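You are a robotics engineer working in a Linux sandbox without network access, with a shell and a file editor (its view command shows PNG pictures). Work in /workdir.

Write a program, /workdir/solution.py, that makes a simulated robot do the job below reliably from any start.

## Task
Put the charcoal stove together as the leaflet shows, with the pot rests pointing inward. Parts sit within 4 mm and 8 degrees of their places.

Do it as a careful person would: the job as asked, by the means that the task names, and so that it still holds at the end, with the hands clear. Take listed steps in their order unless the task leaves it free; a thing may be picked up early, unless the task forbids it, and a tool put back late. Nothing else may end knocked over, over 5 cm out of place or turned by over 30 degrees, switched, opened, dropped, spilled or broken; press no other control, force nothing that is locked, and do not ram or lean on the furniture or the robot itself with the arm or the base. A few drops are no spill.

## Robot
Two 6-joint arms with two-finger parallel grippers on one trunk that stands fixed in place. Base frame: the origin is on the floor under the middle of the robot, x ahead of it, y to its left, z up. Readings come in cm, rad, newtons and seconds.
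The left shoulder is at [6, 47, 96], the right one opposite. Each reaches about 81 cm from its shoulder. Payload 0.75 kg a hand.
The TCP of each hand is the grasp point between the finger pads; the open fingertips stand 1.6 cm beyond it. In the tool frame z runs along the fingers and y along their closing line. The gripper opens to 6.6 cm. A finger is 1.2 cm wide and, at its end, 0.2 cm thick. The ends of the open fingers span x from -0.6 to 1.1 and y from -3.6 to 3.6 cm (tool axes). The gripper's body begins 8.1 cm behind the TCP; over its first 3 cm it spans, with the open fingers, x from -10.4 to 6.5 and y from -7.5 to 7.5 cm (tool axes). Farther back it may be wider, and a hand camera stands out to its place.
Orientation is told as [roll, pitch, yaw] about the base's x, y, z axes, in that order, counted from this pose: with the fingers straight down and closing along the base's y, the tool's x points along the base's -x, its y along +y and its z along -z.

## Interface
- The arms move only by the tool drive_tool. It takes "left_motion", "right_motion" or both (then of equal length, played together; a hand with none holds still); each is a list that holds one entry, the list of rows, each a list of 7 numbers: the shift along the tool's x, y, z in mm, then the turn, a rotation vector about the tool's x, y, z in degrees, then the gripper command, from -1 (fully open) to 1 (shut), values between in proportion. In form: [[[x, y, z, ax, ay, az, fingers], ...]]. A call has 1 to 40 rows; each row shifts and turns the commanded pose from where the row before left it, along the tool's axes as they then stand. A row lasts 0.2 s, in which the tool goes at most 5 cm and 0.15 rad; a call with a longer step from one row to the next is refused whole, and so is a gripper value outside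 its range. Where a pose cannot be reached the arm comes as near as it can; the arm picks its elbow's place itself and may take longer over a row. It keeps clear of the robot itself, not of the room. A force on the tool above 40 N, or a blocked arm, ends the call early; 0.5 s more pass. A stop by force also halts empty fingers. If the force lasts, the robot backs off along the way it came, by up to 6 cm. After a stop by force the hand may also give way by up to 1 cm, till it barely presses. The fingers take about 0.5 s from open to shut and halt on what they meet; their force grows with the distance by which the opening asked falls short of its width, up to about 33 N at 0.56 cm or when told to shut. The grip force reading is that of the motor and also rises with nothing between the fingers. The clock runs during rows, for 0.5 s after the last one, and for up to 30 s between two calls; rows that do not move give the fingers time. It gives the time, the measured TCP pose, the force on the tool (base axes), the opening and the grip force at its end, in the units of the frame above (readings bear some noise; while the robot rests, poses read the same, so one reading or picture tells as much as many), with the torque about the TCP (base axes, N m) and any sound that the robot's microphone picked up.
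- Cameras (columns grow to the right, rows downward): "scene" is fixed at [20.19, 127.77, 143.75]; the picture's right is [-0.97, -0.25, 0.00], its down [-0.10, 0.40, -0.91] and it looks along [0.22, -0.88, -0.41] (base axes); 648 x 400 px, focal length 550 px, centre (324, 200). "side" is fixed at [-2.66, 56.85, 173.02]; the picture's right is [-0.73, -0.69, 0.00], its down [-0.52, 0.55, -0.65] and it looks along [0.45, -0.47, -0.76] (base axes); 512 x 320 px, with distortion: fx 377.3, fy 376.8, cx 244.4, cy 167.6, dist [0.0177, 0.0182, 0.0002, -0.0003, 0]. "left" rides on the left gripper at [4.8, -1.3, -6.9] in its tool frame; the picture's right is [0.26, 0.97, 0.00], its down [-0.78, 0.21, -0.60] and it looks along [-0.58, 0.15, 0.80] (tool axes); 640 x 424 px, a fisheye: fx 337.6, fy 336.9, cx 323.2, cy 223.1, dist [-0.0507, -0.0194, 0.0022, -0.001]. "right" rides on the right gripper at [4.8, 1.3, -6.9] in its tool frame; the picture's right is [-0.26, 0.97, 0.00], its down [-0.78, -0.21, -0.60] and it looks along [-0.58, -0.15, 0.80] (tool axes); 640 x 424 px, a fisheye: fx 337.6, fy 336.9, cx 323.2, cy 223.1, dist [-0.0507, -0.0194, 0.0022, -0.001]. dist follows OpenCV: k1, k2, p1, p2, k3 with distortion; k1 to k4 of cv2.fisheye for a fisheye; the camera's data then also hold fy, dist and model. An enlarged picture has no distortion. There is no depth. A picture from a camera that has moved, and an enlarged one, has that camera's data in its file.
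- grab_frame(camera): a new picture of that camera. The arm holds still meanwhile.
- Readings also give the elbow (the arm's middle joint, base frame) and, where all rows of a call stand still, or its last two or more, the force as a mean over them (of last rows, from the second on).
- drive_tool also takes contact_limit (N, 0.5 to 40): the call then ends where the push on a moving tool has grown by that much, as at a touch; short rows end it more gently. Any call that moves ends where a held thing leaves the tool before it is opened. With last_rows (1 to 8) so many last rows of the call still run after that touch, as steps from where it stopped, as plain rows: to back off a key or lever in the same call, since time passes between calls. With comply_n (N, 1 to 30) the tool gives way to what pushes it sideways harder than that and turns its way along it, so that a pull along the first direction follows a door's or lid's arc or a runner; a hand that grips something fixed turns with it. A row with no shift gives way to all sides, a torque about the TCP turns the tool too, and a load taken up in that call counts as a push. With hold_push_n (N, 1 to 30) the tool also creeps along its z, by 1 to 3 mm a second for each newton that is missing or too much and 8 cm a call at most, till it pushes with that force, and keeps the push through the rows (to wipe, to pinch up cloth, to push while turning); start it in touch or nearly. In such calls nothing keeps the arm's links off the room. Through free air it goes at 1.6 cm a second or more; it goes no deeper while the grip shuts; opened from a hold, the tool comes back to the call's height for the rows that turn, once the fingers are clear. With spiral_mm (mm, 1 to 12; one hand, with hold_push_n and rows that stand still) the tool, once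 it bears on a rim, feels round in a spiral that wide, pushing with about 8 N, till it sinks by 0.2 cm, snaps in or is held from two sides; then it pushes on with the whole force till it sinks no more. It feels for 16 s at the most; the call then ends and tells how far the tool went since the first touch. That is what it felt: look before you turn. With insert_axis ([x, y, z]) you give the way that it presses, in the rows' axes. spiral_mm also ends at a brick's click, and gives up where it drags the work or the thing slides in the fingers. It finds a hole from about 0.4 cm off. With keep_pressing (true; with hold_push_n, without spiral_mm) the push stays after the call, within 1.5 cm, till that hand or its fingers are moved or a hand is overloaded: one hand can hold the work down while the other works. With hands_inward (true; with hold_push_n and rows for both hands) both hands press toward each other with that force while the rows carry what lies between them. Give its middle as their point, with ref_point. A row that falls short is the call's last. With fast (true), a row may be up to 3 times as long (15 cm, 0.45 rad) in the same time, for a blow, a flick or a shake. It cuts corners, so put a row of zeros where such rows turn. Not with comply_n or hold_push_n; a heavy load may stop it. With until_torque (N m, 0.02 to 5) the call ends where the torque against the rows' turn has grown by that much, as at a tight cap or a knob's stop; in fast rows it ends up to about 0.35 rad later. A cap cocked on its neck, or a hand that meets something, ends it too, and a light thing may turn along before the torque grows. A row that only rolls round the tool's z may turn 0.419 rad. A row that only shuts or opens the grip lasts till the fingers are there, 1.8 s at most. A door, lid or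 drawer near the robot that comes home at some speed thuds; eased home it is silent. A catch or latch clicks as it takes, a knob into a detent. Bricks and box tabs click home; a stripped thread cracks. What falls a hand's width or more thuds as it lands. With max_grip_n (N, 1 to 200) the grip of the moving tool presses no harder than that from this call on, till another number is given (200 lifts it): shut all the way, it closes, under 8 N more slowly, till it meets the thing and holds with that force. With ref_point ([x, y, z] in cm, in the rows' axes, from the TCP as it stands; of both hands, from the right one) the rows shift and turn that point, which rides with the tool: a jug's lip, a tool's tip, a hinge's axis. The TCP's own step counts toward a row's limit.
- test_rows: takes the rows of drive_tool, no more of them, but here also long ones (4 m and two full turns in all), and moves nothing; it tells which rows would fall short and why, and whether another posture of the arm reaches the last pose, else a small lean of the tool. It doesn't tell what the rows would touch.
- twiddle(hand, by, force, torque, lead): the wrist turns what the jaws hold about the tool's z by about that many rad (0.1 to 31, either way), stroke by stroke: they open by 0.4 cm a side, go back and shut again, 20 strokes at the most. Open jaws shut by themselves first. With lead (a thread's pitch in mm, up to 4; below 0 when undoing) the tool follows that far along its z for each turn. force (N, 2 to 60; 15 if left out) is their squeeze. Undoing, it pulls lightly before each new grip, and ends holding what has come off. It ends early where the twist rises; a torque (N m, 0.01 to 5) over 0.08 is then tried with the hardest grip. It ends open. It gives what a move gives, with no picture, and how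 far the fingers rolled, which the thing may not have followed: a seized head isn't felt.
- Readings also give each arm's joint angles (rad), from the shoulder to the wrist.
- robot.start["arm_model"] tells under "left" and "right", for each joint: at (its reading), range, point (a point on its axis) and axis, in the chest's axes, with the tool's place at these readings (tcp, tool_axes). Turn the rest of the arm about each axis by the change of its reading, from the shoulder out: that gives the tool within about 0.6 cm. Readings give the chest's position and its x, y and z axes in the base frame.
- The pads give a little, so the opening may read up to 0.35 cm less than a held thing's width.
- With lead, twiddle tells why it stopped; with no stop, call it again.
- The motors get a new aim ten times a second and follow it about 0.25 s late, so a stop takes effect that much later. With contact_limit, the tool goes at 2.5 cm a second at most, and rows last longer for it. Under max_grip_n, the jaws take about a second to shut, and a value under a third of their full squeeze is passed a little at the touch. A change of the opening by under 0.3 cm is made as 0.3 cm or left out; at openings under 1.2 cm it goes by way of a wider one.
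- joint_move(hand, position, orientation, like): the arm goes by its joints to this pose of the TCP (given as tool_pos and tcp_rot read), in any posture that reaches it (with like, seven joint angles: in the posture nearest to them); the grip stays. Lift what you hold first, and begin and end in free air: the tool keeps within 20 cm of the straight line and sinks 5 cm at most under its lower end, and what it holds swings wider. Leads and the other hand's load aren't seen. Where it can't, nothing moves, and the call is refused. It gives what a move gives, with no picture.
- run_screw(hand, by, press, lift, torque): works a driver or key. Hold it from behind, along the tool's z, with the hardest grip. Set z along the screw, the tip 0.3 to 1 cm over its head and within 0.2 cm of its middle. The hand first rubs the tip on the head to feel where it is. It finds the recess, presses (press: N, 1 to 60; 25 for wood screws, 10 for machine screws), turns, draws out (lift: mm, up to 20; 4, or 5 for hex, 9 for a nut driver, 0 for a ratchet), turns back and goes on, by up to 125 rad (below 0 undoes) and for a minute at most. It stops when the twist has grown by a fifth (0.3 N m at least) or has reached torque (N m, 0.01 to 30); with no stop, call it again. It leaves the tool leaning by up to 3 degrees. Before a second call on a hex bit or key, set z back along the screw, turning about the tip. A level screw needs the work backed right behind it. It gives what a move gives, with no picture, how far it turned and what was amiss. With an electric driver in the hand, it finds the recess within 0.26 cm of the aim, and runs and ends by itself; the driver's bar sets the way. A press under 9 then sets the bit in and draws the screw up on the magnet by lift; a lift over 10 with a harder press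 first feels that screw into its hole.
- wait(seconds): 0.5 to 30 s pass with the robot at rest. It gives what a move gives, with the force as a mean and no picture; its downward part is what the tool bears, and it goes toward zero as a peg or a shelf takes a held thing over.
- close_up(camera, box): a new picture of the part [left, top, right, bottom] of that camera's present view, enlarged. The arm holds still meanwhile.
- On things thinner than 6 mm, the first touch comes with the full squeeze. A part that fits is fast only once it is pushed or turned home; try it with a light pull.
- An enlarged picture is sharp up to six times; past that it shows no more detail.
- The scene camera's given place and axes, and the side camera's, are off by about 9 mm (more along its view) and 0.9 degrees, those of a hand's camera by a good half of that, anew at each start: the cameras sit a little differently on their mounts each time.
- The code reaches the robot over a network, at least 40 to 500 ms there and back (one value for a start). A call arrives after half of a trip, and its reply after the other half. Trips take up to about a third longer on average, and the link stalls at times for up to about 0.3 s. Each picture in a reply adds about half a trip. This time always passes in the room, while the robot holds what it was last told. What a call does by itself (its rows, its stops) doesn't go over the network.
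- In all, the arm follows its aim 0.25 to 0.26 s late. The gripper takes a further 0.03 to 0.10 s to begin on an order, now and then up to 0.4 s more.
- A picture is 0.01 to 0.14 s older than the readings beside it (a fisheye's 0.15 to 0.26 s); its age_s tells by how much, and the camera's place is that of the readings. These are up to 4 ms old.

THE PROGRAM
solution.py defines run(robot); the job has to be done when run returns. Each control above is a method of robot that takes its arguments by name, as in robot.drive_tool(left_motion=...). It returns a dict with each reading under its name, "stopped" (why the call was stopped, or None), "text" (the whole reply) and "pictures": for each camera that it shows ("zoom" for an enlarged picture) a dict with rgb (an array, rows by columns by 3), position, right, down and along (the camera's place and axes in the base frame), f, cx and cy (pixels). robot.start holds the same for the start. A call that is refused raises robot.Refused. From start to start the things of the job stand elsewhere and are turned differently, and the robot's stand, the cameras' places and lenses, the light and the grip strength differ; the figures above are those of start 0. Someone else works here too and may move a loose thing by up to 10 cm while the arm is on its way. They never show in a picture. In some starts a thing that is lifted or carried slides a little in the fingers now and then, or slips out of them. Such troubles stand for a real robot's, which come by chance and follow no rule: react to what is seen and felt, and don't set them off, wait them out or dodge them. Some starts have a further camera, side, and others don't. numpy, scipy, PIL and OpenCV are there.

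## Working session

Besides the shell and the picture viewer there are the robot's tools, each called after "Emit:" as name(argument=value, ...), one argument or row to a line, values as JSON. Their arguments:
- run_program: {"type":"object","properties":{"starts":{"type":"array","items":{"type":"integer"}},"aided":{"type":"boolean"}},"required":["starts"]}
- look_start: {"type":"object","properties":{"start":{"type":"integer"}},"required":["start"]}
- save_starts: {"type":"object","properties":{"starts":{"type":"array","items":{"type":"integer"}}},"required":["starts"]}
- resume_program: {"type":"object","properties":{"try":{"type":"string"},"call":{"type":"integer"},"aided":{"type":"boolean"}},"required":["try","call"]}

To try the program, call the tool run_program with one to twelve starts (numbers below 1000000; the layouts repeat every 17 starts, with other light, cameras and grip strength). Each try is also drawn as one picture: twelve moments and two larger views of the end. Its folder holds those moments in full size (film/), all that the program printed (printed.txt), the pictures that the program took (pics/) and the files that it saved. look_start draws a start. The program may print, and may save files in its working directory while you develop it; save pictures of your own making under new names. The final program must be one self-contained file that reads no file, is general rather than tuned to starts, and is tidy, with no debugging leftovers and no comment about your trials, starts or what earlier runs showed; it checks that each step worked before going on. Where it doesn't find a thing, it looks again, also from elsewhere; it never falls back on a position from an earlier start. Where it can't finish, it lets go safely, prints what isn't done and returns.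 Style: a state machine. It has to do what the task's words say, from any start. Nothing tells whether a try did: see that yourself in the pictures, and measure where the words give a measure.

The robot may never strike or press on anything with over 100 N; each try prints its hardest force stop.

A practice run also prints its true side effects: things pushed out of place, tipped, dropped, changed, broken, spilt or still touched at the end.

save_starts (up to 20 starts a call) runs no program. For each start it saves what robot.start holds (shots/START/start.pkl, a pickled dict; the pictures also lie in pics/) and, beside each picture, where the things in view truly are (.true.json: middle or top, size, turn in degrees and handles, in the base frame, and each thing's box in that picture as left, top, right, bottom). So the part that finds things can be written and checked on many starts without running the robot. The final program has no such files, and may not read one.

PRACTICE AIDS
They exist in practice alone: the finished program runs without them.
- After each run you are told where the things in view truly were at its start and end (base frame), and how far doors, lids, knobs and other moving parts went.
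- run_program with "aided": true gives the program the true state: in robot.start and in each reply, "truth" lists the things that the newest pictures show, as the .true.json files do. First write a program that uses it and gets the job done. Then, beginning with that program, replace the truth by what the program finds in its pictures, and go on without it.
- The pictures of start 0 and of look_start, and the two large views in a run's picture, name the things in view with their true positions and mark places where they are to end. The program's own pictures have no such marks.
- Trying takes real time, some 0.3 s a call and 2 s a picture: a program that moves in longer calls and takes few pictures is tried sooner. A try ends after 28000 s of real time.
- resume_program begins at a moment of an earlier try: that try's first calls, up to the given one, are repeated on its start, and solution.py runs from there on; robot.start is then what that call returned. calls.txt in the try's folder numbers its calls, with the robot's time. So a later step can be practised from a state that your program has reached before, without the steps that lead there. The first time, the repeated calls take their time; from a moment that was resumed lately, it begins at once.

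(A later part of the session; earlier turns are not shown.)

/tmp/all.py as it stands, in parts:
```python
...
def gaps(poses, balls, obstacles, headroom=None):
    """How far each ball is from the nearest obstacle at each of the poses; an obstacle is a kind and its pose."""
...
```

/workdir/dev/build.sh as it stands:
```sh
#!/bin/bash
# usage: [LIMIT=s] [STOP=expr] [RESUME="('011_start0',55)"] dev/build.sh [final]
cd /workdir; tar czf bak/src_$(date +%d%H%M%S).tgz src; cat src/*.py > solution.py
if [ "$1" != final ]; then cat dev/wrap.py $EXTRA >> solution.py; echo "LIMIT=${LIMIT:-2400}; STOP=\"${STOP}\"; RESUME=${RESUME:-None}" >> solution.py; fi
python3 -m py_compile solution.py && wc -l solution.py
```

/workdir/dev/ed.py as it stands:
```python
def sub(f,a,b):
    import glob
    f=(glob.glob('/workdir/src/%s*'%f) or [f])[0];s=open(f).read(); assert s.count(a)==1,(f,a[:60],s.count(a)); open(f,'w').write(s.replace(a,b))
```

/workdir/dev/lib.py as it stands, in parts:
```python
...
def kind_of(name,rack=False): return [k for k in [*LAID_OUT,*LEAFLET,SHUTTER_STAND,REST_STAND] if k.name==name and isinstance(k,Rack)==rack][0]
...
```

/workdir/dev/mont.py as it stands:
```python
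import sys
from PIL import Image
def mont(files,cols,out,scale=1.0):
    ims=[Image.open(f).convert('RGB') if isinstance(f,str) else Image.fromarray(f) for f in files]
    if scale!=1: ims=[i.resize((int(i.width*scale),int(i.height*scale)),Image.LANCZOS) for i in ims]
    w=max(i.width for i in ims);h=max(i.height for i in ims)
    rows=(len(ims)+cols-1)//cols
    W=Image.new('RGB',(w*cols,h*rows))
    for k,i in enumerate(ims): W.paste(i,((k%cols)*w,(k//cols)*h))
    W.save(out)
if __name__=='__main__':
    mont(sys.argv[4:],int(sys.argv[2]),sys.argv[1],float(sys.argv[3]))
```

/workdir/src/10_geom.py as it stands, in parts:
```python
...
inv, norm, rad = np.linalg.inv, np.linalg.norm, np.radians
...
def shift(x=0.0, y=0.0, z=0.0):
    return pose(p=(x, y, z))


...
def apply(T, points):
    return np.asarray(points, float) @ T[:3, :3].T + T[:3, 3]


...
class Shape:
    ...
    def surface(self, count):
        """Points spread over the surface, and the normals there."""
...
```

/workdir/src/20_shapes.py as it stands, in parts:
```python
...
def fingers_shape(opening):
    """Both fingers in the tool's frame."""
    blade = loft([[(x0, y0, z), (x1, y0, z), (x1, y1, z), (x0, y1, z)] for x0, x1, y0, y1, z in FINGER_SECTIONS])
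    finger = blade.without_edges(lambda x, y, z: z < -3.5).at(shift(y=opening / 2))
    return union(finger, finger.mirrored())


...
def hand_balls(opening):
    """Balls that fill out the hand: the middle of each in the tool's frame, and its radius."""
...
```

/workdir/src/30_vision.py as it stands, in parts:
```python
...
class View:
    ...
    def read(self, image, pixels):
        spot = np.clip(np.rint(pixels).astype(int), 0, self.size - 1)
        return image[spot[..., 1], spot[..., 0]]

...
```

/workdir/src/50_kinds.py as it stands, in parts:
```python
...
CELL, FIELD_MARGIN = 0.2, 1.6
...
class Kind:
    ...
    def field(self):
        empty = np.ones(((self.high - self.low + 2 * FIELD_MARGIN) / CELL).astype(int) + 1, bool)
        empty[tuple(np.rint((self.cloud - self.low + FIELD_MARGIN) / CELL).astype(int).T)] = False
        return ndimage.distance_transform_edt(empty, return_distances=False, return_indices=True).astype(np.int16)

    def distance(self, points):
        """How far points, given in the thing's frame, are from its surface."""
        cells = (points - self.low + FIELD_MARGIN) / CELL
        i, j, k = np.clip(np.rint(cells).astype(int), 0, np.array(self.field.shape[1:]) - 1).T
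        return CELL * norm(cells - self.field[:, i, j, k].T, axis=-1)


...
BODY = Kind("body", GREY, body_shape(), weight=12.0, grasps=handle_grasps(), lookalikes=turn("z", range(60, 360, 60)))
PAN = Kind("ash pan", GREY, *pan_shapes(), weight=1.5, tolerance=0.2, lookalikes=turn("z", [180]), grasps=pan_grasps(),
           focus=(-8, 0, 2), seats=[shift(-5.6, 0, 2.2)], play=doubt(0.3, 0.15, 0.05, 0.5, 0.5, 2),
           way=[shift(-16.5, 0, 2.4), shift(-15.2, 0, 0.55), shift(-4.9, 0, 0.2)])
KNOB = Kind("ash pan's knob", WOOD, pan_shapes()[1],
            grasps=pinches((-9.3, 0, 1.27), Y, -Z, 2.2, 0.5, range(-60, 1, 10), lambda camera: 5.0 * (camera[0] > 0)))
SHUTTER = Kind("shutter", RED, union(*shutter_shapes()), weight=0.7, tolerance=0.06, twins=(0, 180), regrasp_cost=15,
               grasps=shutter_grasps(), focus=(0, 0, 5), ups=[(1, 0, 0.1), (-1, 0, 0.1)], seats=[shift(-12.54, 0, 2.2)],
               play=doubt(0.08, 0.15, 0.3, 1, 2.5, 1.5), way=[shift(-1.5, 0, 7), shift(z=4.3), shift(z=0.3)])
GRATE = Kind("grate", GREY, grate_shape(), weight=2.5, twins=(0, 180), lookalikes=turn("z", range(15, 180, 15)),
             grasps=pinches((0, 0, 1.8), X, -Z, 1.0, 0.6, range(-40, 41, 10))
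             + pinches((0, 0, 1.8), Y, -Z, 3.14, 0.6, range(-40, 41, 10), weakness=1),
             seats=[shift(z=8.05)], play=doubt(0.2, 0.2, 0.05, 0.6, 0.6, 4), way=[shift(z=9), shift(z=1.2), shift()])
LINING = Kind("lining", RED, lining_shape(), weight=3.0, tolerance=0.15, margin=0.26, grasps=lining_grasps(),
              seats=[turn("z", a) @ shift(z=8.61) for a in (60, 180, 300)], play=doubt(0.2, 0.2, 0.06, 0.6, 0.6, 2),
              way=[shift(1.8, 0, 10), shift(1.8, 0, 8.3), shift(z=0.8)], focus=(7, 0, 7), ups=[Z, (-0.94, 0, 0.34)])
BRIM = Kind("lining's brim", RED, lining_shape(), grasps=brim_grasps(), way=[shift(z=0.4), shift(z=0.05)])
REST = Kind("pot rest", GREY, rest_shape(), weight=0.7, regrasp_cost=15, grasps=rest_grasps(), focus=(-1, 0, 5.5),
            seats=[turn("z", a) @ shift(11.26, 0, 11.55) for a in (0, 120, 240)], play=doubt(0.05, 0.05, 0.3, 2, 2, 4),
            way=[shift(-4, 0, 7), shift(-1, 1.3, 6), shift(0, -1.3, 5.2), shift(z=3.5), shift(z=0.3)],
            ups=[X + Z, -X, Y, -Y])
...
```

View /workdir/runs/028_start34/film/04_139s.png

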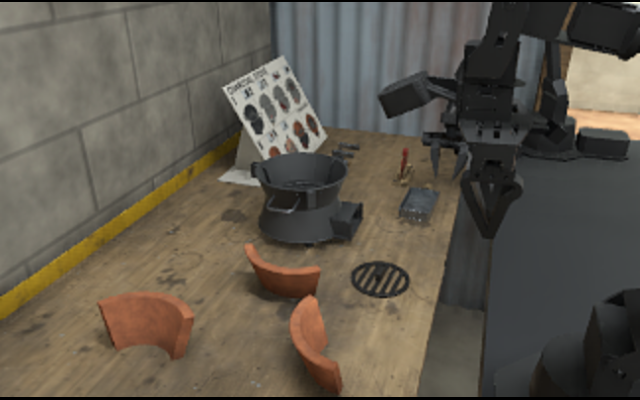

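```bash
cd /workdir; cat > dev/g_self.py <<'E'
from lib import *
for K in (PAN,KNOB,SHUTTER,GRATE,LINING,REST,BODY):
    own=PAN if K is KNOB else K;tree=KDTree(own.cloud);bad=[]
    for i,(g,w) in enumerate(zip(K.grasps,K.widths)):
        p=fingers_shape(round(w+1.7,1)).surface(6000)[0]
        d=min(tree.query(apply(g@shift(z=-b),p))[0].min() for b in (0,.6,1.2,2.4))
        e=gaps(g,hand_balls(round(w+1.7,1)),[(own,np.eye(4))]).min()
        if min(d,e)<.3: bad.append((i,round(float(d),2),round(float(e),2),g[:3,3].round(1).tolist(),g[:3,2].round(1).tolist()))
    print(K.name,len(K.grasps),len(bad))
    for b in bad[:14]: print('  ',*b)
E
dev/py g_self.py
```

```text
ash pan 64 12
   0 0.03 -0.22 [-4.8, -3.7, 2.6] [0.6, 0.0, -0.8]
   1 0.01 -0.41 [-5.3, -3.7, 2.2] [0.6, 0.0, -0.8]
   2 0.07 0.07 [-4.6, -3.7, 2.7] [0.5, 0.0, -0.9]
   3 0.02 -0.14 [-5.2, -3.7, 2.3] [0.5, 0.0, -0.9]
   4 0.3 0.38 [-4.4, -3.7, 2.7] [0.3, 0.0, -0.9]
   5 0.06 0.14 [-5.1, -3.7, 2.5] [0.3, 0.0, -0.9]
   16 0.02 -0.23 [-4.8, 3.7, 2.6] [0.6, 0.0, -0.8]
   17 0.03 -0.43 [-5.3, 3.7, 2.2] [0.6, 0.0, -0.8]
   18 0.03 0.07 [-4.6, 3.7, 2.7] [0.5, 0.0, -0.9]
   19 0.02 -0.15 [-5.2, 3.7, 2.3] [0.5, 0.0, -0.9]
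   21 0.06 0.14 [-5.1, 3.7, 2.5] [0.3, 0.0, -0.9]
   23 0.3 0.37 [-4.9, 3.7, 2.6] [0.2, 0.0, -1.0]
ash pan's knob 14 0
shutter 102 12
   24 0.26 0.32 [1.5, 0.0, 6.1] [-1.0, 0.0, -0.0]
   25 0.29 0.33 [1.5, 0.0, 6.8] [-1.0, 0.0, -0.0]
   26 0.07 0.08 [1.3, 0.0, 5.6] [-0.9, 0.0, 0.3]
   27 0.15 0.16 [1.5, 0.0, 6.3] [-0.9, 0.0, 0.3]
   28 0.01 -0.12 [0.9, 0.0, 5.2] [-0.8, 0.0, 0.6]
   29 0.0 -0.06 [1.4, 0.0, 5.8] [-0.8, 0.0, 0.6]
   66 0.29 0.33 [-1.5, 0.0, 6.8] [1.0, 0.0, -0.0]
   67 0.27 0.32 [-1.5, 0.0, 6.1] [1.0, 0.0, -0.0]
   68 0.14 0.17 [-1.5, 0.0, 6.3] [0.9, 0.0, 0.3]
   69 0.08 0.1 [-1.3, 0.0, 5.6] [0.9, 0.0, 0.3]
   70 0.02 -0.05 [-1.4, 0.0, 5.8] [0.8, 0.0, 0.6]
   71 0.02 -0.12 [-0.9, 0.0, 5.2] [0.8, 0.0, 0.6]
grate 36 0
lining 458 90
   70 0.01 -0.8 [9.3, 0.9, 7.3] [-0.1, -1.0, -0.2]
   71 0.01 -1.1 [9.1, 1.1, 6.7] [-0.1, -1.0, -0.2]
   73 0.13 0.22 [9.2, 1.0, 6.9] [-0.2, -0.9, -0.5]
   88 0.12 0.2 [9.2, -1.0, 6.9] [-0.2, 0.9, -0.5]
   90 0.01 -1.07 [9.1, -1.1, 6.7] [-0.1, 1.0, -0.2]
   91 0.01 -0.8 [9.3, -0.9, 7.3] [-0.1, 1.0, -0.2]
   92 0.01 -0.82 [6.6, -0.7, 0.2] [0.2, 0.9, 0.5]
   93 0.01 -1.04 [6.9, -1.0, 0.7] [0.2, 0.9, 0.5]
   100 0.01 -1.01 [6.9, 1.0, 0.7] [0.2, -0.9, 0.5]
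   101 0.01 -0.87 [6.6, 0.7, 0.2] [0.2, -0.9, 0.5]
   102 0.01 -0.81 [9.4, 0.1, 7.3] [-0.2, -1.0, -0.2]
   103 0.01 -1.06 [9.1, 0.3, 6.7] [-0.2, -1.0, -0.2]
   105 0.13 0.22 [9.2, 0.2, 6.9] [-0.3, -0.8, -0.5]
   120 0.13 0.22 [9.0, -1.8, 6.9] [-0.1, 0.9, -0.5]
pot rest 196 12
   146 0.01 -0.33 [-2.6, -0.5, 5.7] [-0.9, 0.5, 0.0]
   147 0.25 0.21 [-3.0, -1.1, 5.7] [-0.9, 0.5, 0.0]
   148 0.01 -0.36 [0.0, -1.1, 3.8] [0.0, 0.5, -0.9]
   149 0.02 -0.54 [0.0, -0.5, 4.2] [0.0, 0.5, -0.9]
   150 0.38 0.27 [0.0, -1.4, 3.5] [0.0, 0.7, -0.7]
   151 0.07 -0.04 [0.0, -0.9, 4.0] [0.0, 0.7, -0.7]
   172 0.25 0.21 [-3.0, 1.1, 5.7] [-0.9, -0.5, 0.0]
   173 0.01 -0.33 [-2.6, 0.5, 5.7] [-0.9, -0.5, 0.0]
   192 0.07 -0.04 [0.0, 0.9, 4.0] [0.0, -0.7, -0.7]
   193 0.38 0.27 [0.0, 1.4, 3.5] [0.0, -0.7, -0.7]
   194 0.01 -0.54 [0.0, 0.5, 4.2] [0.0, -0.5, -0.9]
   195 0.01 -0.36 [0.0, 1.1, 3.8] [0.0, -0.5, -0.9]
body 48 16
   0 0.01 -0.79 [-1.2, 13.6, 12.0] [0.7, 0.0, -0.7]
   1 0.01 -0.84 [-1.7, 13.6, 11.5] [0.7, 0.0, -0.7]
   2 0.02 -0.23 [-1.0, 13.6, 12.0] [0.5, 0.0, -0.9]
   3 0.02 -0.37 [-1.6, 13.6, 11.6] [0.5, 0.0, -0.9]
   4 0.2 -0.03 [-0.8, 13.6, 12.0] [0.3, 0.0, -1.0]
   5 0.19 -0.05 [-1.5, 13.6, 11.8] [0.3, 0.0, -1.0]
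   6 0.12 -0.11 [-0.6, 13.6, 11.9] [0.0, 0.0, -1.0]
   7 0.11 -0.14 [-1.4, 13.6, 11.9] [0.0, 0.0, -1.0]
   8 0.01 -0.34 [-0.5, 13.6, 11.8] [-0.3, 0.0, -1.0]
   9 0.04 -0.26 [-1.2, 13.6, 12.0] [-0.3, 0.0, -1.0]
   10 0.02 -0.26 [-0.4, 13.6, 11.6] [-0.5, 0.0, -0.9]
   11 0.02 -0.35 [-1.0, 13.6, 12.0] [-0.5, 0.0, -0.9]
   12 0.02 0.0 [-1.2, 13.8, 11.9] [0.7, -0.2, -0.7]
   13 0.01 -0.39 [-1.7, 13.7, 11.5] [0.7, -0.2, -0.7]
```

```bash
cd /workdir; cat > dev/t.py <<'E'
from ed import sub
sub('50','''        self.grasps, self.widths, self.weakness, self.blindness = (np''','''        grasps = [grasp for grasp in grasps if self.admits(*grasp[:2])]
        self.grasps, self.widths, self.weakness, self.blindness = (np''')
sub('50','''        return CELL * norm(cells - self.field[:, i, j, k].T, axis=-1)
''','''        return CELL * norm(cells - self.field[:, i, j, k].T, axis=-1)

    def admits(self, tool, width):
        """Whether the open hand gets round the thing without touching it."""
        balls = hand_balls(round(width + 1.7, 1))
        return (self.distance(apply(tool, balls[:, :3])) - balls[:, 3]).min() > 0.15
''')
E
dev/py t.py; cat > dev/t.py <<'E'
from lib import *
import re,collections
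print([(K.name,len(K.grasps)) for K in (PAN,KNOB,SHUTTER,GRATE,LINING,BRIM,REST,BODY)])
c=collections.Counter()
for f in glob.glob('/workdir/runs/02[2-9]*/log.txt')+glob.glob('/workdir/runs/03*/log.txt'):
    for name,t,g in re.findall(r'STATE pick \(.*?\) (.*) (?:left|right) .* tilt (\d+) \[(.*)\]',open(f).read()):
        g=np.array(g.split(),float);ok=abs(kind_of(name).grasps[:,:3,3]-g).max(1).min()<.06
        c[(name,'kept') if ok else (name,f.split('/')[-2],t,str(g))]+=1
for k,v in c.items(): print(k,v)
E
dev/py t.py; (dev/py p_plan.py 0 1 2 3 4 5 6 7 8 > /tmp/a & dev/py p_plan.py 9 10 11 12 13 14 15 16 > /tmp/b; wait; cat /tmp/a /tmp/b); cat dev/p_drop.py
```

```text
[('ash pan', 54), ("ash pan's knob", 14), ('shutter', 96), ('grate', 36), ('lining', 390), ("lining's brim", 70), ('pot rest', 188), ('body', 32)]
('grate', 'kept') 60
('ash pan', 'kept') 39
('shutter', 'kept') 39
('lining', 'kept') 108
('lining', '027_start3', '28', '[9.2 3.1 8.3]') 1
('pot rest', 'kept') 116
('lining', '022_start17', '36', '[ 9.2 -2.2  7.7]') 1
('lining', '022_start17', '59', '[6.9 6.4 7.6]') 1
('lining', '024_start24', '21', '[9.3 1.6 7.7]') 1
('lining', '024_start24', '21', '[9.2 2.3 7.7]') 1
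('lining', '024_start24', '36', '[ 9.2 -2.2  7.7]') 1
('pot rest', '024_start24', '45', '[ 0.  -0.9  4. ]') 1
('lining', '022_start18', '36', '[ 9.2 -2.2  7.7]') 1
('lining', '025_start21', '21', '[9.2 2.3 7.7]') 1
('lining', '024_start23', '21', '[9.2 2.3 7.7]') 1
('lining', '024_start23', '36', '[ 9.2 -2.2  7.7]') 1
('shutter', '022_start11', '50', '[-0.6  0.   7.6]') 1
('lining', '022_start11', '21', '[ 9.2 -2.3  7.7]') 1
('lining', '022_start11', '25', '[9.3 1.9 7.7]') 1
('lining', '025_start27', '21', '[ 9.3 -1.6  7.7]') 1
('lining', '025_start23', '21', '[9.2 2.3 7.7]') 1
('lining', '025_start23', '36', '[ 9.2 -2.2  7.7]') 2
('lining', '025_start19', '21', '[9.3 1.6 7.7]') 1
('lining', '025_start19', '62', '[9.  2.6 7.5]') 1
('lining', '023_start23', '36', '[ 9.2 -2.2  7.7]') 1
('lining', '025_start20', '21', '[9.2 2.3 7.7]') 1
0 pR0 sR1 gL8*(37,20 0) B(38,-4,36)5 gL0 lL3 lL5 lL10 rR0 rR1 rR3 15s
1 pR0 sR1 B(36,-4,36)1 gL0 lL3 lL6 lL9 rR0 rR0 rR2 16s
2 pR2 sR1 B(38,-6,-45)3 gL2 lL4 lL6 lL8 rR0 rR1 rR3 8s
3 gR10*(44,-54 0) pR1 sR1 B(38,-6,-45)1 gR0 lL3 lL7 lL7 rR0 rR1 rR2 11s
4 pR0 sR1 B(36,-4,-45)1 gL1 lL3 lL6 lL7 rR0 rR1 rR2 8s
5 gR10*(44,-54 0) pR0 sR1 B(38,-6,-45)1 gR0 lL3 lL6 lL9 rR0 rR1 rR2 12s
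6 gL9*(31,21 0) pR2 sR1 B(36,-4,36)1 gL0 lL3 lL6 lL9 rR0 rR0 rR2 15s
7 gL9*(32,48 0) pR2 sR1 B(36,-2,36)1 gL0 lL3 lL5 lL9 rR0 rR2 rR3 13s
8 gR9*(46,-52 0) pR15*(32,-14 0) pL0 sR1 B(36,-8,-45)1 gR0 lL3 lL8 lL14*(56,18 0) lL6 rR0 rR0 rR1 17s
9 pR0 sR1 B(36,-4,-45)1 gL1 lL3 lL7 lL10 rR0 rR1 rR2 13s
10 gR9*(34,-50 0) pR1 sR1 B(36,-4,-36)1 gR0 lL3 lL5 lL8 rR0 rR1 rR2 15s
11 pR1 sR3 B(38,-4,-36)2 gL1 lL3 lL6 lL7 rR0 rR3 rR4 8s
12 pR1 sR1 B(36,-6,-45)1 gL1 lL3 lL6 lL9 rR0 rR0 rR1 14s
13 pR1 sR1 B(36,-4,36)1 gL0 lL3 lL5 lL9 rR0 rR0 rR2 15s
14 gL9*(32,21 0) pR5 sR1 B(36,-4,-45)1 gL1 lL3 lL6 lL15*(37,40 0) lL7 rR0 rR1 rR2 13s
15 gR10*(56,-54 0) pR0 sR1 B(44,-8,18)5 gR0 lL4 lL7 lL19*(40,20 0) lR11 rR1 rR3 rR6 17s
16 gL9*(40,26 0) pR1 sR3 B(38,-4,-36)2 gL1 lL3 lL5 lL15*(61,32 0) lL7 rR0 rR3 rR4 14s
from p_plan import *
K=eval(sys.argv[1])
def mk(s):
    r=np.random.default_rng(s);n=[r.integers(len(K.seats))]
    def drop(W,x,out):
        if x.kind is not K: return
        n[0]-=1
        if n[0]!=-1: return
        for _ in range(300):
            k=1 if K is LINING else r.choice([1,2,2,3,3,4]) if K is REST else r.integers(len(K.lies));f=r.uniform(0,1)**2
            T=shift(*(x.middle*(1-f)+f*W.body.middle)[:2]+r.normal(size=2)*6)@turn('z',r.uniform(0,360))@[*K.lies,shift(2.5,0,6.4)@turn('x',180)][k];p=apply(T,K.points)[:,:2]
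            d=KDTree(footprint(placed(W.known(x)))).query(p)[0].min()
            if d>.2 and p[:,0].min()>27: break
        x.parent,x.local,x.strayed=W.bench,T,True;out[:]=['lie%d (%.0f,%.0f) gap%.1f'%(k,*x.middle[:2],d)];return True
    return drop
for s in map(int,sys.argv[2:]): dry(s%17,mk(s))
```

```bash
cd /workdir && dev/build.sh final && awk 'length>120' solution.py | head && wc -l solution.py && python3 -c "import ast;ast.parse(open('solution.py').read())" && ls && ls dev
```

```text
2440 solution.py
2440 solution.py
__pycache__
bak
dev
pics
runs
shots
solution.py
src
start0
a_bias.py
a_err.py
a_err2.py
a_find.py
a_seat.py
a_stiff.py
a_vis.py
a_vis2.py
b_body.py
b_pan.py
b_parts.py
b_rest.py
b_shut.py
body1.pkl
body2.pkl
build.sh
bundle.py
closeups.py
cmp.py
d.sh
d_hunt.py
d_mask.py
d_set.py
drops.pkl
ed.py
err.pkl
f_body.py
f_body3.py
f_finger.py
f_parts.py
fingers.pkl
g_hold.py
g_moved.py
g_phantom.py
g_self.py
geom_old.py
h_lib.py
hunts.pkl
judge.py
kin0.py
l_rel.py
lib.py
m_edge.py
m_ortho.py
mfit.py
mont.py
mount4.pkl
mv.py
p_drop.py
p_plan.py
p_st.py
p_top.py
pp.py
py
s.sh
show.py
slides.py
surveys.pkl
t.py
v1.py
v2.py
v3.py
v4.py
v5.py
wrap.py
x_close.py
x_collect.py
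x_drop.py
x_few.py
x_fine.py
x_lenient.py
x_pan.py
x_refit.py
x_slip.py
```

Emit:
run_program(
  starts=[44,45,46,47,48,49],
)

```text
start 44: the program ran to its end; ended at 1207 s after 832 calls; force stops 0; side effects: none; picture: runs/031_start44/film.png
truly, at the start (base frame, cm): ash pan middle [34.0, -16.5, 75.2], turned -85.0 degrees; air shutter middle [37.0, -30.0, 78.9], turned -90.0 degrees; cast grate middle [30.5, 3.5, 75.2], turned -98.0 degrees; clay lining middle [60.5, 32.2, 77.8], turned -68.0 degrees; clay lining middle [45.6, 50.6, 77.8], turned 87.0 degrees; clay lining middle [39.0, 35.1, 77.8], turned -5.0 degrees; pot rest middle [53.4, -19.0, 78.5], turned 0.0 degrees; pot rest middle [53.4, -25.0, 78.5], turned 0.0 degrees; pot rest middle [53.4, -31.0, 78.5], turned 0.0 degrees; stove body middle [53.5, 5.0, 81.3], turned -90.0 degrees
truly, at the end (base frame, cm): ash pan middle [32.4, -33.2, 79.3], turned -74.0 degrees; air shutter middle [28.1, -34.4, 82.3], turned 106.0 degrees; cast grate middle [40.5, -30.9, 84.2], turned 103.0 degrees; clay lining middle [34.6, -32.7, 88.1], turned -163.0 degrees; clay lining middle [45.2, -35.5, 86.8], turned -43.0 degrees; clay lining middle [42.4, -24.6, 87.2], turned 76.0 degrees; pot rest middle [49.1, -28.6, 88.7], turned 16.0 degrees; pot rest middle [39.0, -39.4, 89.9], turned -103.0 degrees; pot rest middle [34.8, -25.0, 90.4], turned 136.0 degrees; stove body middle [39.6, -31.1, 82.4], turned -74.0 degrees
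Trouble: stopped in row 10 (left hand): the held thing left the tool; the commanded pose is now the measured one
Trouble: stopped in row 14 (right hand): the held thing left the tool; the commanded pose is now the measured one
Trouble: no free way for the right hand
Trouble: no free way for the right hand
Trouble: stopped in row 6 (right hand): the held thing left the tool; the commanded pose is now the measured one
Trouble: the lining has left the fingers
Trouble: the body isn't where it was
Trouble: no free way for the right hand
Trouble: no free way for the right hand
The stove is put together.

start 45: the program ran to its end; ended at 799 s after 505 calls; force stops 0; side effects: none; picture: runs/031_start45/film.png
truly, at the start (base frame, cm): ash pan middle [39.6, -6.5, 75.2], turned -2.0 degrees; air shutter middle [42.0, -30.0, 78.9], turned -90.0 degrees; cast grate middle [35.9, 24.9, 75.2], turned -76.0 degrees; clay lining middle [63.1, 27.8, 77.8], turned 94.0 degrees; clay lining middle [53.3, 49.2, 77.8], turned -8.0 degrees; clay lining middle [34.8, 47.3, 77.8], turned 160.0 degrees; pot rest middle [58.4, -19.0, 78.5], turned 0.0 degrees; pot rest middle [58.4, -25.0, 78.5], turned 0.0 degrees; pot rest middle [58.4, -31.0, 78.5], turned 0.0 degrees; stove body middle [58.5, 5.0, 81.3], turned -90.0 degrees
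truly, at the end (base frame, cm): ash pan middle [33.8, -0.4, 77.4], turned -136.0 degrees; air shutter middle [30.4, 3.3, 79.9], turned -135.0 degrees; cast grate middle [39.1, -5.8, 83.2], turned 45.0 degrees; clay lining middle [45.2, -3.8, 86.4], turned 15.0 degrees; clay lining middle [37.5, -11.9, 86.4], turned -105.0 degrees; clay lining middle [34.5, -1.1, 86.4], turned 134.0 degrees; pot rest middle [30.7, -7.8, 88.7], turned -165.0 degrees; pot rest middle [45.1, -11.7, 88.7], turned -45.0 degrees; pot rest middle [41.3, 2.7, 88.7], turned 75.0 degrees
The stove is put together.

start 46: the program ran to its end; ended at 731 s after 452 calls; force stops 0; side effects: none; picture: runs/031_start46/film.png
truly, at the start (base frame, cm): ash pan middle [32.6, -12.7, 75.2], turned 169.0 degrees; air shutter middle [37.0, -35.0, 78.9], turned -90.0 degrees; cast grate middle [32.3, 20.8, 75.2], turned 4.0 degrees; clay lining middle [55.1, 19.1, 77.8], turned -90.0 degrees; clay lining middle [65.3, 37.5, 77.8], turned 71.0 degrees; clay lining middle [44.9, 44.7, 77.8], turned -93.0 degrees; pot rest middle [53.4, -24.0, 78.5], turned 0.0 degrees; pot rest middle [53.4, -30.0, 78.5], turned 0.0 degrees; pot rest middle [53.4, -36.0, 78.5], turned 0.0 degrees; stove body middle [53.5, 0.0, 81.3], turned -90.0 degrees
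truly, at the end (base frame, cm): ash pan middle [30.2, -1.6, 77.4], turned -136.0 degrees; air shutter middle [26.7, 2.0, 79.9], turned -136.0 degrees; cast grate middle [35.4, -6.8, 83.2], turned -136.0 degrees; clay lining middle [33.6, -13.1, 86.4], turned -107.0 degrees; clay lining middle [41.7, -5.3, 86.4], turned 14.0 degrees; clay lining middle [30.8, -2.2, 86.4], turned 135.0 degrees; pot rest middle [41.4, -13.0, 88.7], turned -46.0 degrees; pot rest middle [27.1, -9.0, 88.7], turned -166.0 degrees; pot rest middle [37.7, 1.4, 88.7], turned 74.0 degrees
The stove is put together.

start 47: the program ran to its end; ended at 1233 s after 1207 calls; force stops 0; side effects: none; picture: runs/031_start47/film.png
truly, at the start (base frame, cm): ash pan middle [35.8, -23.2, 75.2], turned -81.0 degrees; air shutter middle [37.0, -35.0, 78.9], turned -90.0 degrees; cast grate middle [39.3, 25.4, 75.2], turned -99.0 degrees; clay lining middle [56.6, 26.3, 77.8], turned 97.0 degrees; clay lining middle [51.0, 42.5, 77.8], turned 142.0 degrees; clay lining middle [31.2, 43.2, 77.8], turned 27.0 degrees; pot rest middle [53.4, -24.0, 78.5], turned 0.0 degrees; pot rest middle [53.4, -30.0, 78.5], turned 0.0 degrees; pot rest middle [53.4, -36.0, 78.5], turned 0.0 degrees; stove body middle [53.5, 0.0, 81.3], turned -90.0 degrees
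truly, at the end (base frame, cm): ash pan middle [29.3, -7.7, 77.4], turned -55.0 degrees; air shutter middle [25.2, -10.8, 79.9], turned 125.0 degrees; cast grate middle [35.5, -3.6, 83.2], turned 126.0 degrees; clay lining middle [34.9, 2.8, 86.4], turned 95.0 degrees; clay lining middle [41.3, -6.4, 86.4], turned -24.0 degrees; clay lining middle [30.2, -7.3, 86.4], turned -144.0 degrees; pot rest middle [36.2, -12.2, 88.7], turned -85.0 degrees; pot rest middle [27.6, -0.1, 88.7], turned 155.0 degrees; pot rest middle [42.4, 1.3, 88.7], turned 35.0 degrees
Trouble: the pot rest doesn't go in
Trouble: the pot rest doesn't go in
Trouble: the pot rest doesn't go in
Trouble: the pot rest doesn't go in
Trouble: the pot rest doesn't go in
Trouble: the pot rest doesn't go in
Trouble: the pot rest doesn't go in
Trouble: the pot rest doesn't go in
The stove is put together.

start 48: the program ran to its end; ended at 743 s after 470 calls; force stops 0; side effects: none; picture: runs/031_start48/film.png
truly, at the start (base frame, cm): ash pan middle [63.1, -34.0, 75.2], turned 2.0 degrees; air shutter middle [37.0, -35.0, 78.9], turned -90.0 degrees; cast grate middle [31.0, 7.3, 75.2], turned -105.0 degrees; clay lining middle [65.5, 23.9, 77.8], turned 100.0 degrees; clay lining middle [53.6, 39.7, 77.8], turned 51.0 degrees; clay lining middle [33.2, 36.9, 77.8], turned -115.0 degrees; pot rest middle [53.4, -24.0, 78.5], turned 0.0 degrees; pot rest middle [53.4, -30.0, 78.5], turned 0.0 degrees; pot rest middle [53.4, -36.0, 78.5], turned 0.0 degrees; stove body middle [53.5, 0.0, 81.3], turned -90.0 degrees
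truly, at the end (base frame, cm): ash pan middle [30.9, 1.2, 77.4], turned -135.0 degrees; air shutter middle [27.2, 4.7, 79.9], turned 45.0 degrees; cast grate middle [35.9, -4.2, 83.2], turned -135.0 degrees; clay lining middle [42.3, -2.6, 86.4], turned 16.0 degrees; clay lining middle [31.5, 0.4, 86.4], turned 135.0 degrees; clay lining middle [34.2, -10.4, 86.4], turned -106.0 degrees; pot rest middle [27.7, -6.4, 88.7], turned -165.0 degrees; pot rest middle [38.2, 4.2, 88.7], turned 75.0 degrees; pot rest middle [42.0, -10.2, 88.7], turned -45.0 degrees
The stove is put together.

start 49: the program ran to its end; ended at 735 s after 514 calls; force stops 0; side effects: none; picture: runs/031_start49/film.png
truly, at the start (base frame, cm): ash pan middle [40.0, -32.2, 75.2], turned -173.0 degrees; air shutter middle [47.0, -40.0, 78.9], turned -90.0 degrees; cast grate middle [40.7, -8.1, 75.2], turned -69.0 degrees; clay lining middle [63.2, 17.9, 77.8], turned -68.0 degrees; clay lining middle [59.1, 35.7, 77.8], turned -143.0 degrees; clay lining middle [42.6, 20.5, 77.8], turned 19.0 degrees; pot rest middle [63.4, -29.0, 78.5], turned 0.0 degrees; pot rest middle [63.4, -35.0, 78.5], turned 0.0 degrees; pot rest middle [63.4, -41.0, 78.5], turned 0.0 degrees; stove body middle [63.5, -5.0, 81.3], turned -90.0 degrees
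truly, at the end (base frame, cm): ash pan middle [37.4, -9.5, 77.4], turned -72.0 degrees; air shutter middle [32.7, -11.2, 79.9], turned -72.0 degrees; cast grate middle [44.5, -7.4, 83.2], turned -73.0 degrees; clay lining middle [38.3, -9.5, 86.4], turned -160.0 degrees; clay lining middle [45.9, -1.0, 86.4], turned 79.0 degrees; clay lining middle [49.4, -11.7, 86.4], turned -42.0 degrees; pot rest middle [42.7, -15.8, 88.7], turned -102.0 degrees; pot rest middle [38.2, -1.6, 88.7], turned 138.0 degrees; pot rest middle [52.8, -4.8, 88.7], turned 18.0 degrees
The stove is put together.
```

View /workdir/runs/031_start44/film.png

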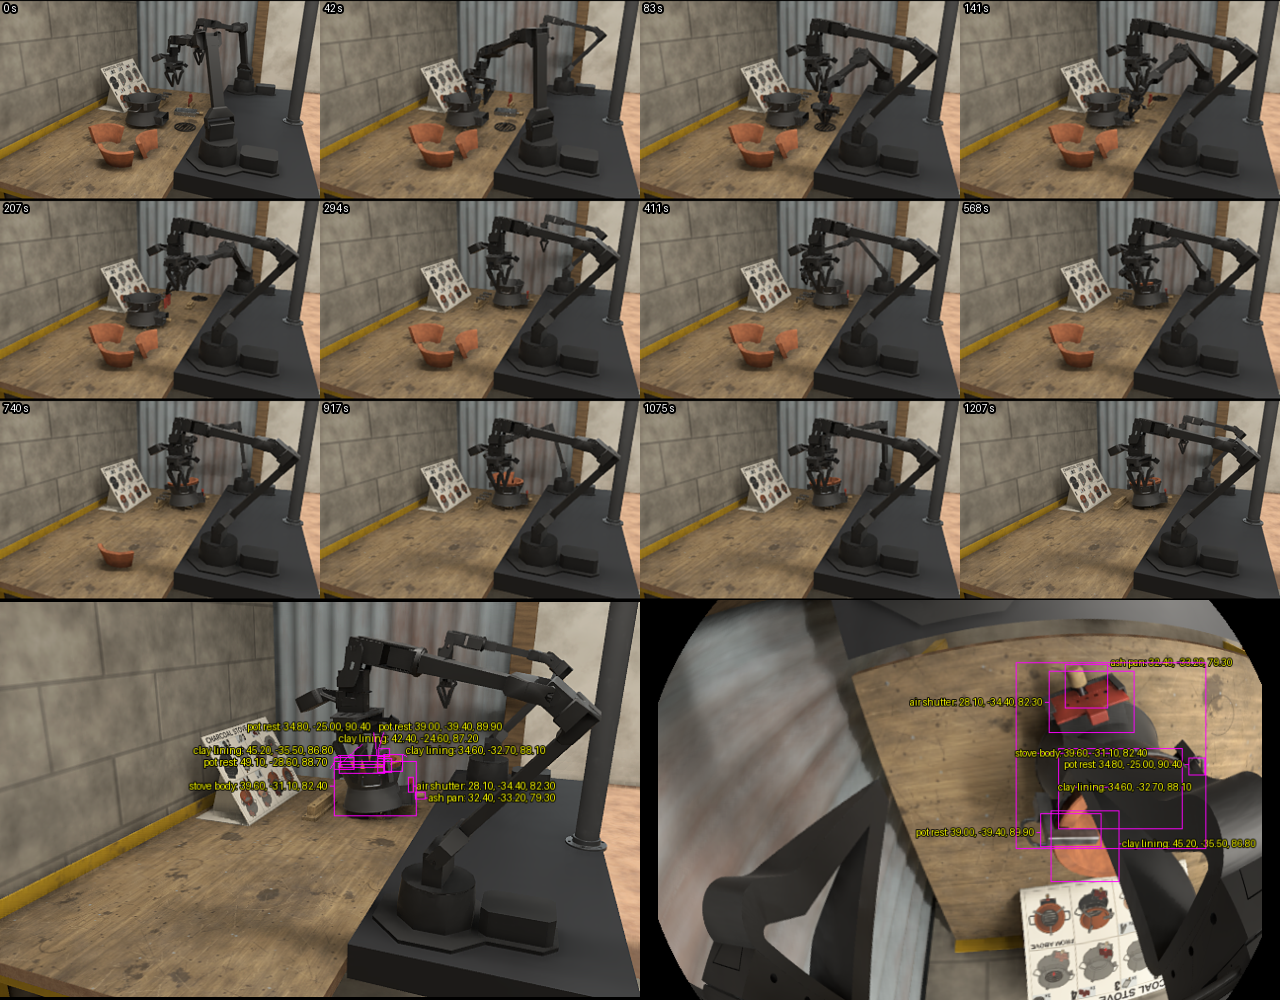

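```bash
cd /workdir && cat src/90_job.py
```

```text
# ---------------------------------------------------------------- the job

class Job(Worker):
    """A state machine: each state is a method that gives the next one, or None at the end."""
    SURVEY = [(21, 40, 110, 0), (24, 14, 110, 8), (41, 30, 108, 0), (44, 46, 108, 0)]
    AIMS = [(0, 0), (-0.15, 0), (0.15, 0), (0, 0.2), (0, -0.2), (-0.35, 0), (0.35, 0)]
    MOST_STEPS, MOST_TROUBLES, MOST_FITTINGS = 250, 24, 4

    def __init__(self, robot):
        super().__init__(robot)
        self.mishaps = Trouble, robot.Refused
        self.plan = self.way_back = self.body_way = self.trouble = None
        self.troubles, self.failed_grasps, self.body_placed, self.reviewed = 0, [], False, False

    def run(self):
        state = self.survey
        for _ in range(self.MOST_STEPS):
            try:
                state = state()
            except self.mishaps as trouble:
                print("Trouble:", trouble)
                self.trouble, self.troubles = trouble, self.troubles + 1
                state = self.recover if self.troubles < self.MOST_TROUBLES else None
            if state is None:
                break
        self.finish()

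    def survey(self):
        """Looks over the bench with both hands, and then at each thing closely."""
        world, views = self.world, []
        for x, y, z, lean in self.SURVEY:
            self.rig.move({arm: arm.joints(fingers_down(x, -y * arm.sign, z, lean)) for arm in self.rig.arms})
            for hand in world.hands:
                if not hand.calibrated:
                    world.calibrate(hand)
                view = world.view(hand)
                views.append((hand, hand.arm.q, view))
                for thing in world.known():
                    world.measure(hand, view, thing)
                for thing in world.things:
                    if thing.lost:
                        worth, match, local = world.find(hand, view, thing, world.SEARCHED)
                        if worth > SURE + 0.04:
                            world.settle(hand, thing, match, local)
        self.rig.move({hand.arm: self.home(hand) for hand in world.hands})
        for thing in world.known():
            self.confirm(thing, thing.middle)
        for thing in world.things:
            thing.doubtful = thing.lost and not self.search(thing)
            if thing.lost and thing.kind not in LEAFLET:
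                raise Trouble("the %s can't be found" % thing.kind.name)
        for rack in RACKS:
            world.unpack(*world.all(rack))
        world.chart(views)
        return self.check

    def choose(self):
        """Works out what comes next in the leaflet's order, and what has to make room for it first."""
        world = self.world
        kind = next((kind for kind in LEAFLET if world.free_seats(kind)), None)
        if kind is None:
            return None if self.reviewed else self.review
        if kind is PAN and any(pan.parent is world.body and in_mouth(pan) for pan in world.all(PAN)):
            return self.slide_pan
        if kind is LINING and any(map(in_bay, world.loose(LINING))):
            return self.centre_lining
        if not self.body_placed and self.body_way is None:
            self.body_way = way_to_station(self.planner, FROM_ABOVE)
            self.body_placed = self.body_way is None
        body_path = [] if self.body_placed else [(BODY, T) for T in self.body_way]
        mouth_path = [(part, world.body.pose @ part.seats[seat] @ T) for part in (PAN, SHUTTER)
                      for seat in world.free_seats(part) for T in part.way]
        held = list(filter(None, map(world.held, world.hands)))
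        blocking = [thing for thing in in_the_way(world, mouth_path or body_path) if thing.kind in FROM_ABOVE]
        if body_path and not (mouth_path or held or blocking):
            return self.move_body
        urgent = held + [thing for thing in world.loose(kind) if thing.parent is world.body] + blocking
        strays = [thing for thing in world.loose(kind) if thing.strayed]
        for things in filter(None, [urgent[:1]] if urgent else [strays[:1], world.loose(kind)]):
            keep_clear, station = [], None
            if things[0].kind in FROM_ABOVE and mouth_path + body_path or held and held[0].setbacks > 1:
                keep_clear, station = mouth_path + body_path, self.body_way[-1] if body_path else world.body.pose
            self.plan = self.planner.next_carry(things, keep_clear, station, self.failed_grasps)
            if self.plan:
                break
        if held:
            self.plan = self.plan or self.way_back
            return self.put
        awkward = (urgent + strays + world.loose(kind))[0]
        if self.plan is None and seat_of(awkward, NEAR) is not None:
            awkward.fittings, awkward.doubtful = self.MOST_FITTINGS, True
            return self.check
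        if self.plan is None or awkward is self.plan.thing and awkward.strayed and awkward.setbacks > 2:
            shove = self.planner.shove(awkward)
            if shove:
                self.plan = shove
                return self.shove
        return self.plan and self.pick

    def shove(self):
        """Pushes a thing that can't be grasped where it lies a little way along."""
        thing, hand, grasp = self.plan.thing, self.plan.hand, self.plan.grasp
        self.go_home(self.world.other(hand))
        stroke = (self.plan.base.pose @ self.plan.way[0] - thing.pose)[:2, 3]
        self.reach_for(hand, thing, grasp, 0)
        thing.hand_to(self.world.bench)
        thing.local, thing.setbacks = shift(*stroke / 2) @ thing.local, 0
        thing.lost = thing.doubtful = True
        self.glide({hand: shift(*stroke) @ hand.pose}, 4, False)
        self.glide({hand: shift(*-unit(stroke)) @ hand.pose @ STAND_OFF})
        return self.check

    def pick(self):
        """Takes the planned thing up."""
        thing, hand, grasp = self.plan.thing, self.plan.hand, self.plan.grasp
        self.reviewed = False
        self.go_home(self.world.other(hand))
        self.reach_for(hand, thing, grasp, self.plan.width)
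        way = np.array([self.planner.way_out(thing), thing.pose])
        self.way_back = dataclasses.replace(self.plan, base=thing.parent, way=inv(thing.parent.pose) @ way)
        self.take(hand, thing, grasp, self.plan.width)
        hand.arm.load = thing.kind.weight
        self.lead(hand, thing, way[0])
        self.watch(hand, thing, self.world.bench)
        return self.put

    def put(self):
        """Carries the held thing to its seat, or to its place on the bench, and lets it go there."""
        thing, hand, base, way = self.plan.thing, self.plan.hand, self.plan.base, self.plan.way
        self.go_home(self.world.other(hand))
        self.travel(hand, hand.joints(base.pose @ way[0] @ inv(thing.local)))
        self.watch(hand, thing, base)
        for T in way[1:-2]:
            self.lead(hand, thing, base.pose @ T)
            self.watch(hand, thing, base)
        if base is self.world.bench:
            self.feed(hand, thing, base, shift(z=0.9) @ way[-1], way[-1])
        elif not any(self.insert(hand, thing, base, way, *offset) for offset in self.AIMS):
            raise Trouble("the %s doesn't go in" % thing.kind.name)
        thing.hand_to(base)
        if base is self.world.body and self.plan is not self.way_back:
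            self.world.doubt_fitted([thing.kind])
            thing.put(base, shift(z=-thing.kind.way[-1][2, 3]) @ way[-1], thing.kind.play)
            thing.fittings += 1
        else:
            thing.put(base, way[-1], thing.leeway())
        thing.doubtful = True
        self.let_go([hand])
        return self.check

    def take_in_place(self, part, hold):
        """Grips a part that lies near its seat by one of these grasps, and gives the hand."""
        world, part.fittings, self.reviewed = self.world, part.fittings + 1, False
        way = np.array([part.local, nearest_seat(part)[1]])
        costs = hold.weakness + hold.blindness + [
            self.planner.effort(hand, world.body.pose @ way[None], hold.grasps, hold.widths,
                                placed(world.known(part)))[0] for hand in world.hands]
        if np.isinf(costs.min()):
            raise Trouble("the %s is out of reach" % hold.name)
        hand, grasp = (some[k] for some, k in zip((world.hands, hold.grasps), divmod(costs.argmin(), costs.shape[1])))
        self.go_home(world.other(hand))
        self.reach_for(hand, part, grasp, hold.widths[0])
        self.take(hand, part, grasp, hold.widths[0])
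        return hand

    def slide_pan(self):
        """Slides the pan, which lies in the mouth, to its stop by the knob."""
        body, seat = self.world.body, shift(0.15, 0, 0.1) @ PAN.seats[0]
        pan, = self.world.all(PAN)
        hand = self.take_in_place(pan, KNOB)
        try:
            self.feed(hand, pan, body, shift(min((inv(body.pose) @ pan.pose - seat)[0, 3], -1.6)) @ seat, seat)
        finally:
            pan.hand_to(body)
            pan.put(body, shift(min((pan.local - PAN.seats[0])[0, 3], 0)) @ PAN.seats[0], PAN.play)
            pan.doubtful = True
        self.let_go([hand])
        return self.check

    def centre_lining(self):
        """Lifts a lining that stands a little off its place by a hair, and sets it right."""
        body, lining = self.world.body, next(filter(in_bay, self.world.loose(LINING)))
        seat, lining.doubtful = nearest_seat(lining)[1], True
        hand = self.take_in_place(lining, BRIM)
        try:
            self.insert(hand, lining, body, seat @ BRIM.way, 0, 0)
        finally:
            lining.put(body, seat, LINING.play)
            self.world.doubt_fitted([LINING])
        self.let_go([hand])
        return self.check

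    def check(self):
        """Makes sure where each doubtful thing is, and whether it sits in a seat."""
        for thing in self.world.things:
            if thing.doubtful:
                if thing.lost or not self.inspect(thing):
                    stood = not thing.lost and thing.parent is self.world.bench and tilt_of(thing.pose) < 5
                    thing.lost = True
                    if not ((stood or thing.kind is BODY) and self.search(thing)
                            or thing.kind is not BODY and self.hunt(thing)):
                        print("The %s can't be found." % thing.kind.name)
                        return None
                past_mending = self.world.locked(thing) or thing.fittings >= self.MOST_FITTINGS
                thing.seat, thing.doubtful = seat_of(thing, NEAR if past_mending else None), False
        return self.choose

    def move_body(self):
        """Carries the body by both handles to where the arms reach into it."""
        world, body, hands = self.world, self.world.body, self.world.hands
        holds = handle_holds(self.planner, self.body_way)[1]
        for hand in hands:
            self.go_home(hand)
        for hand in hands:
            self.reach_for(hand, body, holds[hand], BODY.widths[0])
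        self.grip(hands, BODY.widths[0])
        start, station, hover = body.pose, self.body_way[-1], shift(z=0.9)
        holds = {hand: inv(start) @ hand.pose for hand in hands}
        self.body_way = None
        for T, share, free in ([(hover @ start, 0.5, True)]
                               + [(hover @ blend(start, station, t), 0.5, False) for t in np.linspace(0, 1, 6)]
                               + [(station, 0, False)]):
            for hand in hands:
                hand.arm.load = share * BODY.weight
            self.glide({hand: T @ holds[hand] for hand in hands}, 4, free)
            body.put(world.bench, shift(*T[:2, 3]) @ turn("z", yaw_of(T)), body.leeway())
        self.let_go(hands)
        if not self.inspect(body):
            raise Missing(body)
        self.body_placed = norm((body.pose - station)[:3, 3]) < 1.5 and angle_between(body.pose, station) < 6
        return self.choose

    def review(self):
        """Looks at every part once more, from above and at the mouth."""
        world, eyes = self.world, []
        parts = world.doubt_fitted(LEAFLET)
        for point in ((0, 0, 14), (0, 0, 14), (-13, 0, 6)):
            hand = self.aim(apply(world.body.pose, point), 24, eyes, parts)
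            for thing, seen in zip(parts, self.keep_in_sight(hand, [world.body] + parts)[1:]):
                thing.doubtful = thing.doubtful and not seen or seat_of(thing) is None
        self.reviewed = True
        return self.check

    def recover(self):
        """Gets the hands free after a trouble, and doubts what it may have changed."""
        world, empty = self.world, []
        if world.on_bench is None:
            return self.survey
        if isinstance(self.trouble, Missing):
            self.trouble.thing.doubtful = True
        elif self.plan:
            self.failed_grasps.append(self.plan.grasp)
            self.plan.thing.setbacks += 1
        for hand in world.hands:
            thing = world.held(hand)
            if thing and hand.arm.opening < 0.15:
                thing.hand_to(world.bench)
                thing.lost = thing.doubtful = True
                hand.arm.load = 0.0
            if not world.held(hand) and self.beside(hand):
                empty.append(hand)
                for thing in self.beside(hand):
                    thing.doubtful = thing.parent not in world.hands and thing.kind in [BODY] + LEAFLET
        if world.body.doubtful:
            self.body_way, self.body_placed = None, False
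        if empty:
            self.let_go(empty)
        for hand in filter(world.held, world.hands):
            self.lead(hand, world.held(hand), self.planner.way_out(world.held(hand)))
        return self.check

    def finish(self):
        """Puts back what is still held, takes the hands away and tells what is left undone."""
        world = self.world
        with contextlib.suppress(*self.mishaps):
            if any(map(world.held, world.hands)):
                self.plan = self.way_back
                self.put()
        for hand in world.hands:
            with contextlib.suppress(*self.mishaps):
                if self.beside(hand):
                    self.let_go([hand])
                self.go_home(hand)
        undone = [kind.name for kind in LEAFLET for seat in range(len(kind.seats))
                  if all(seat_of(thing, ALLOWED) != seat for thing in world.all(kind))]
        print("Not fitted: " + ", ".join(undone) if undone else "The stove is put together.")


def run(robot):
    Job(robot).run()
```

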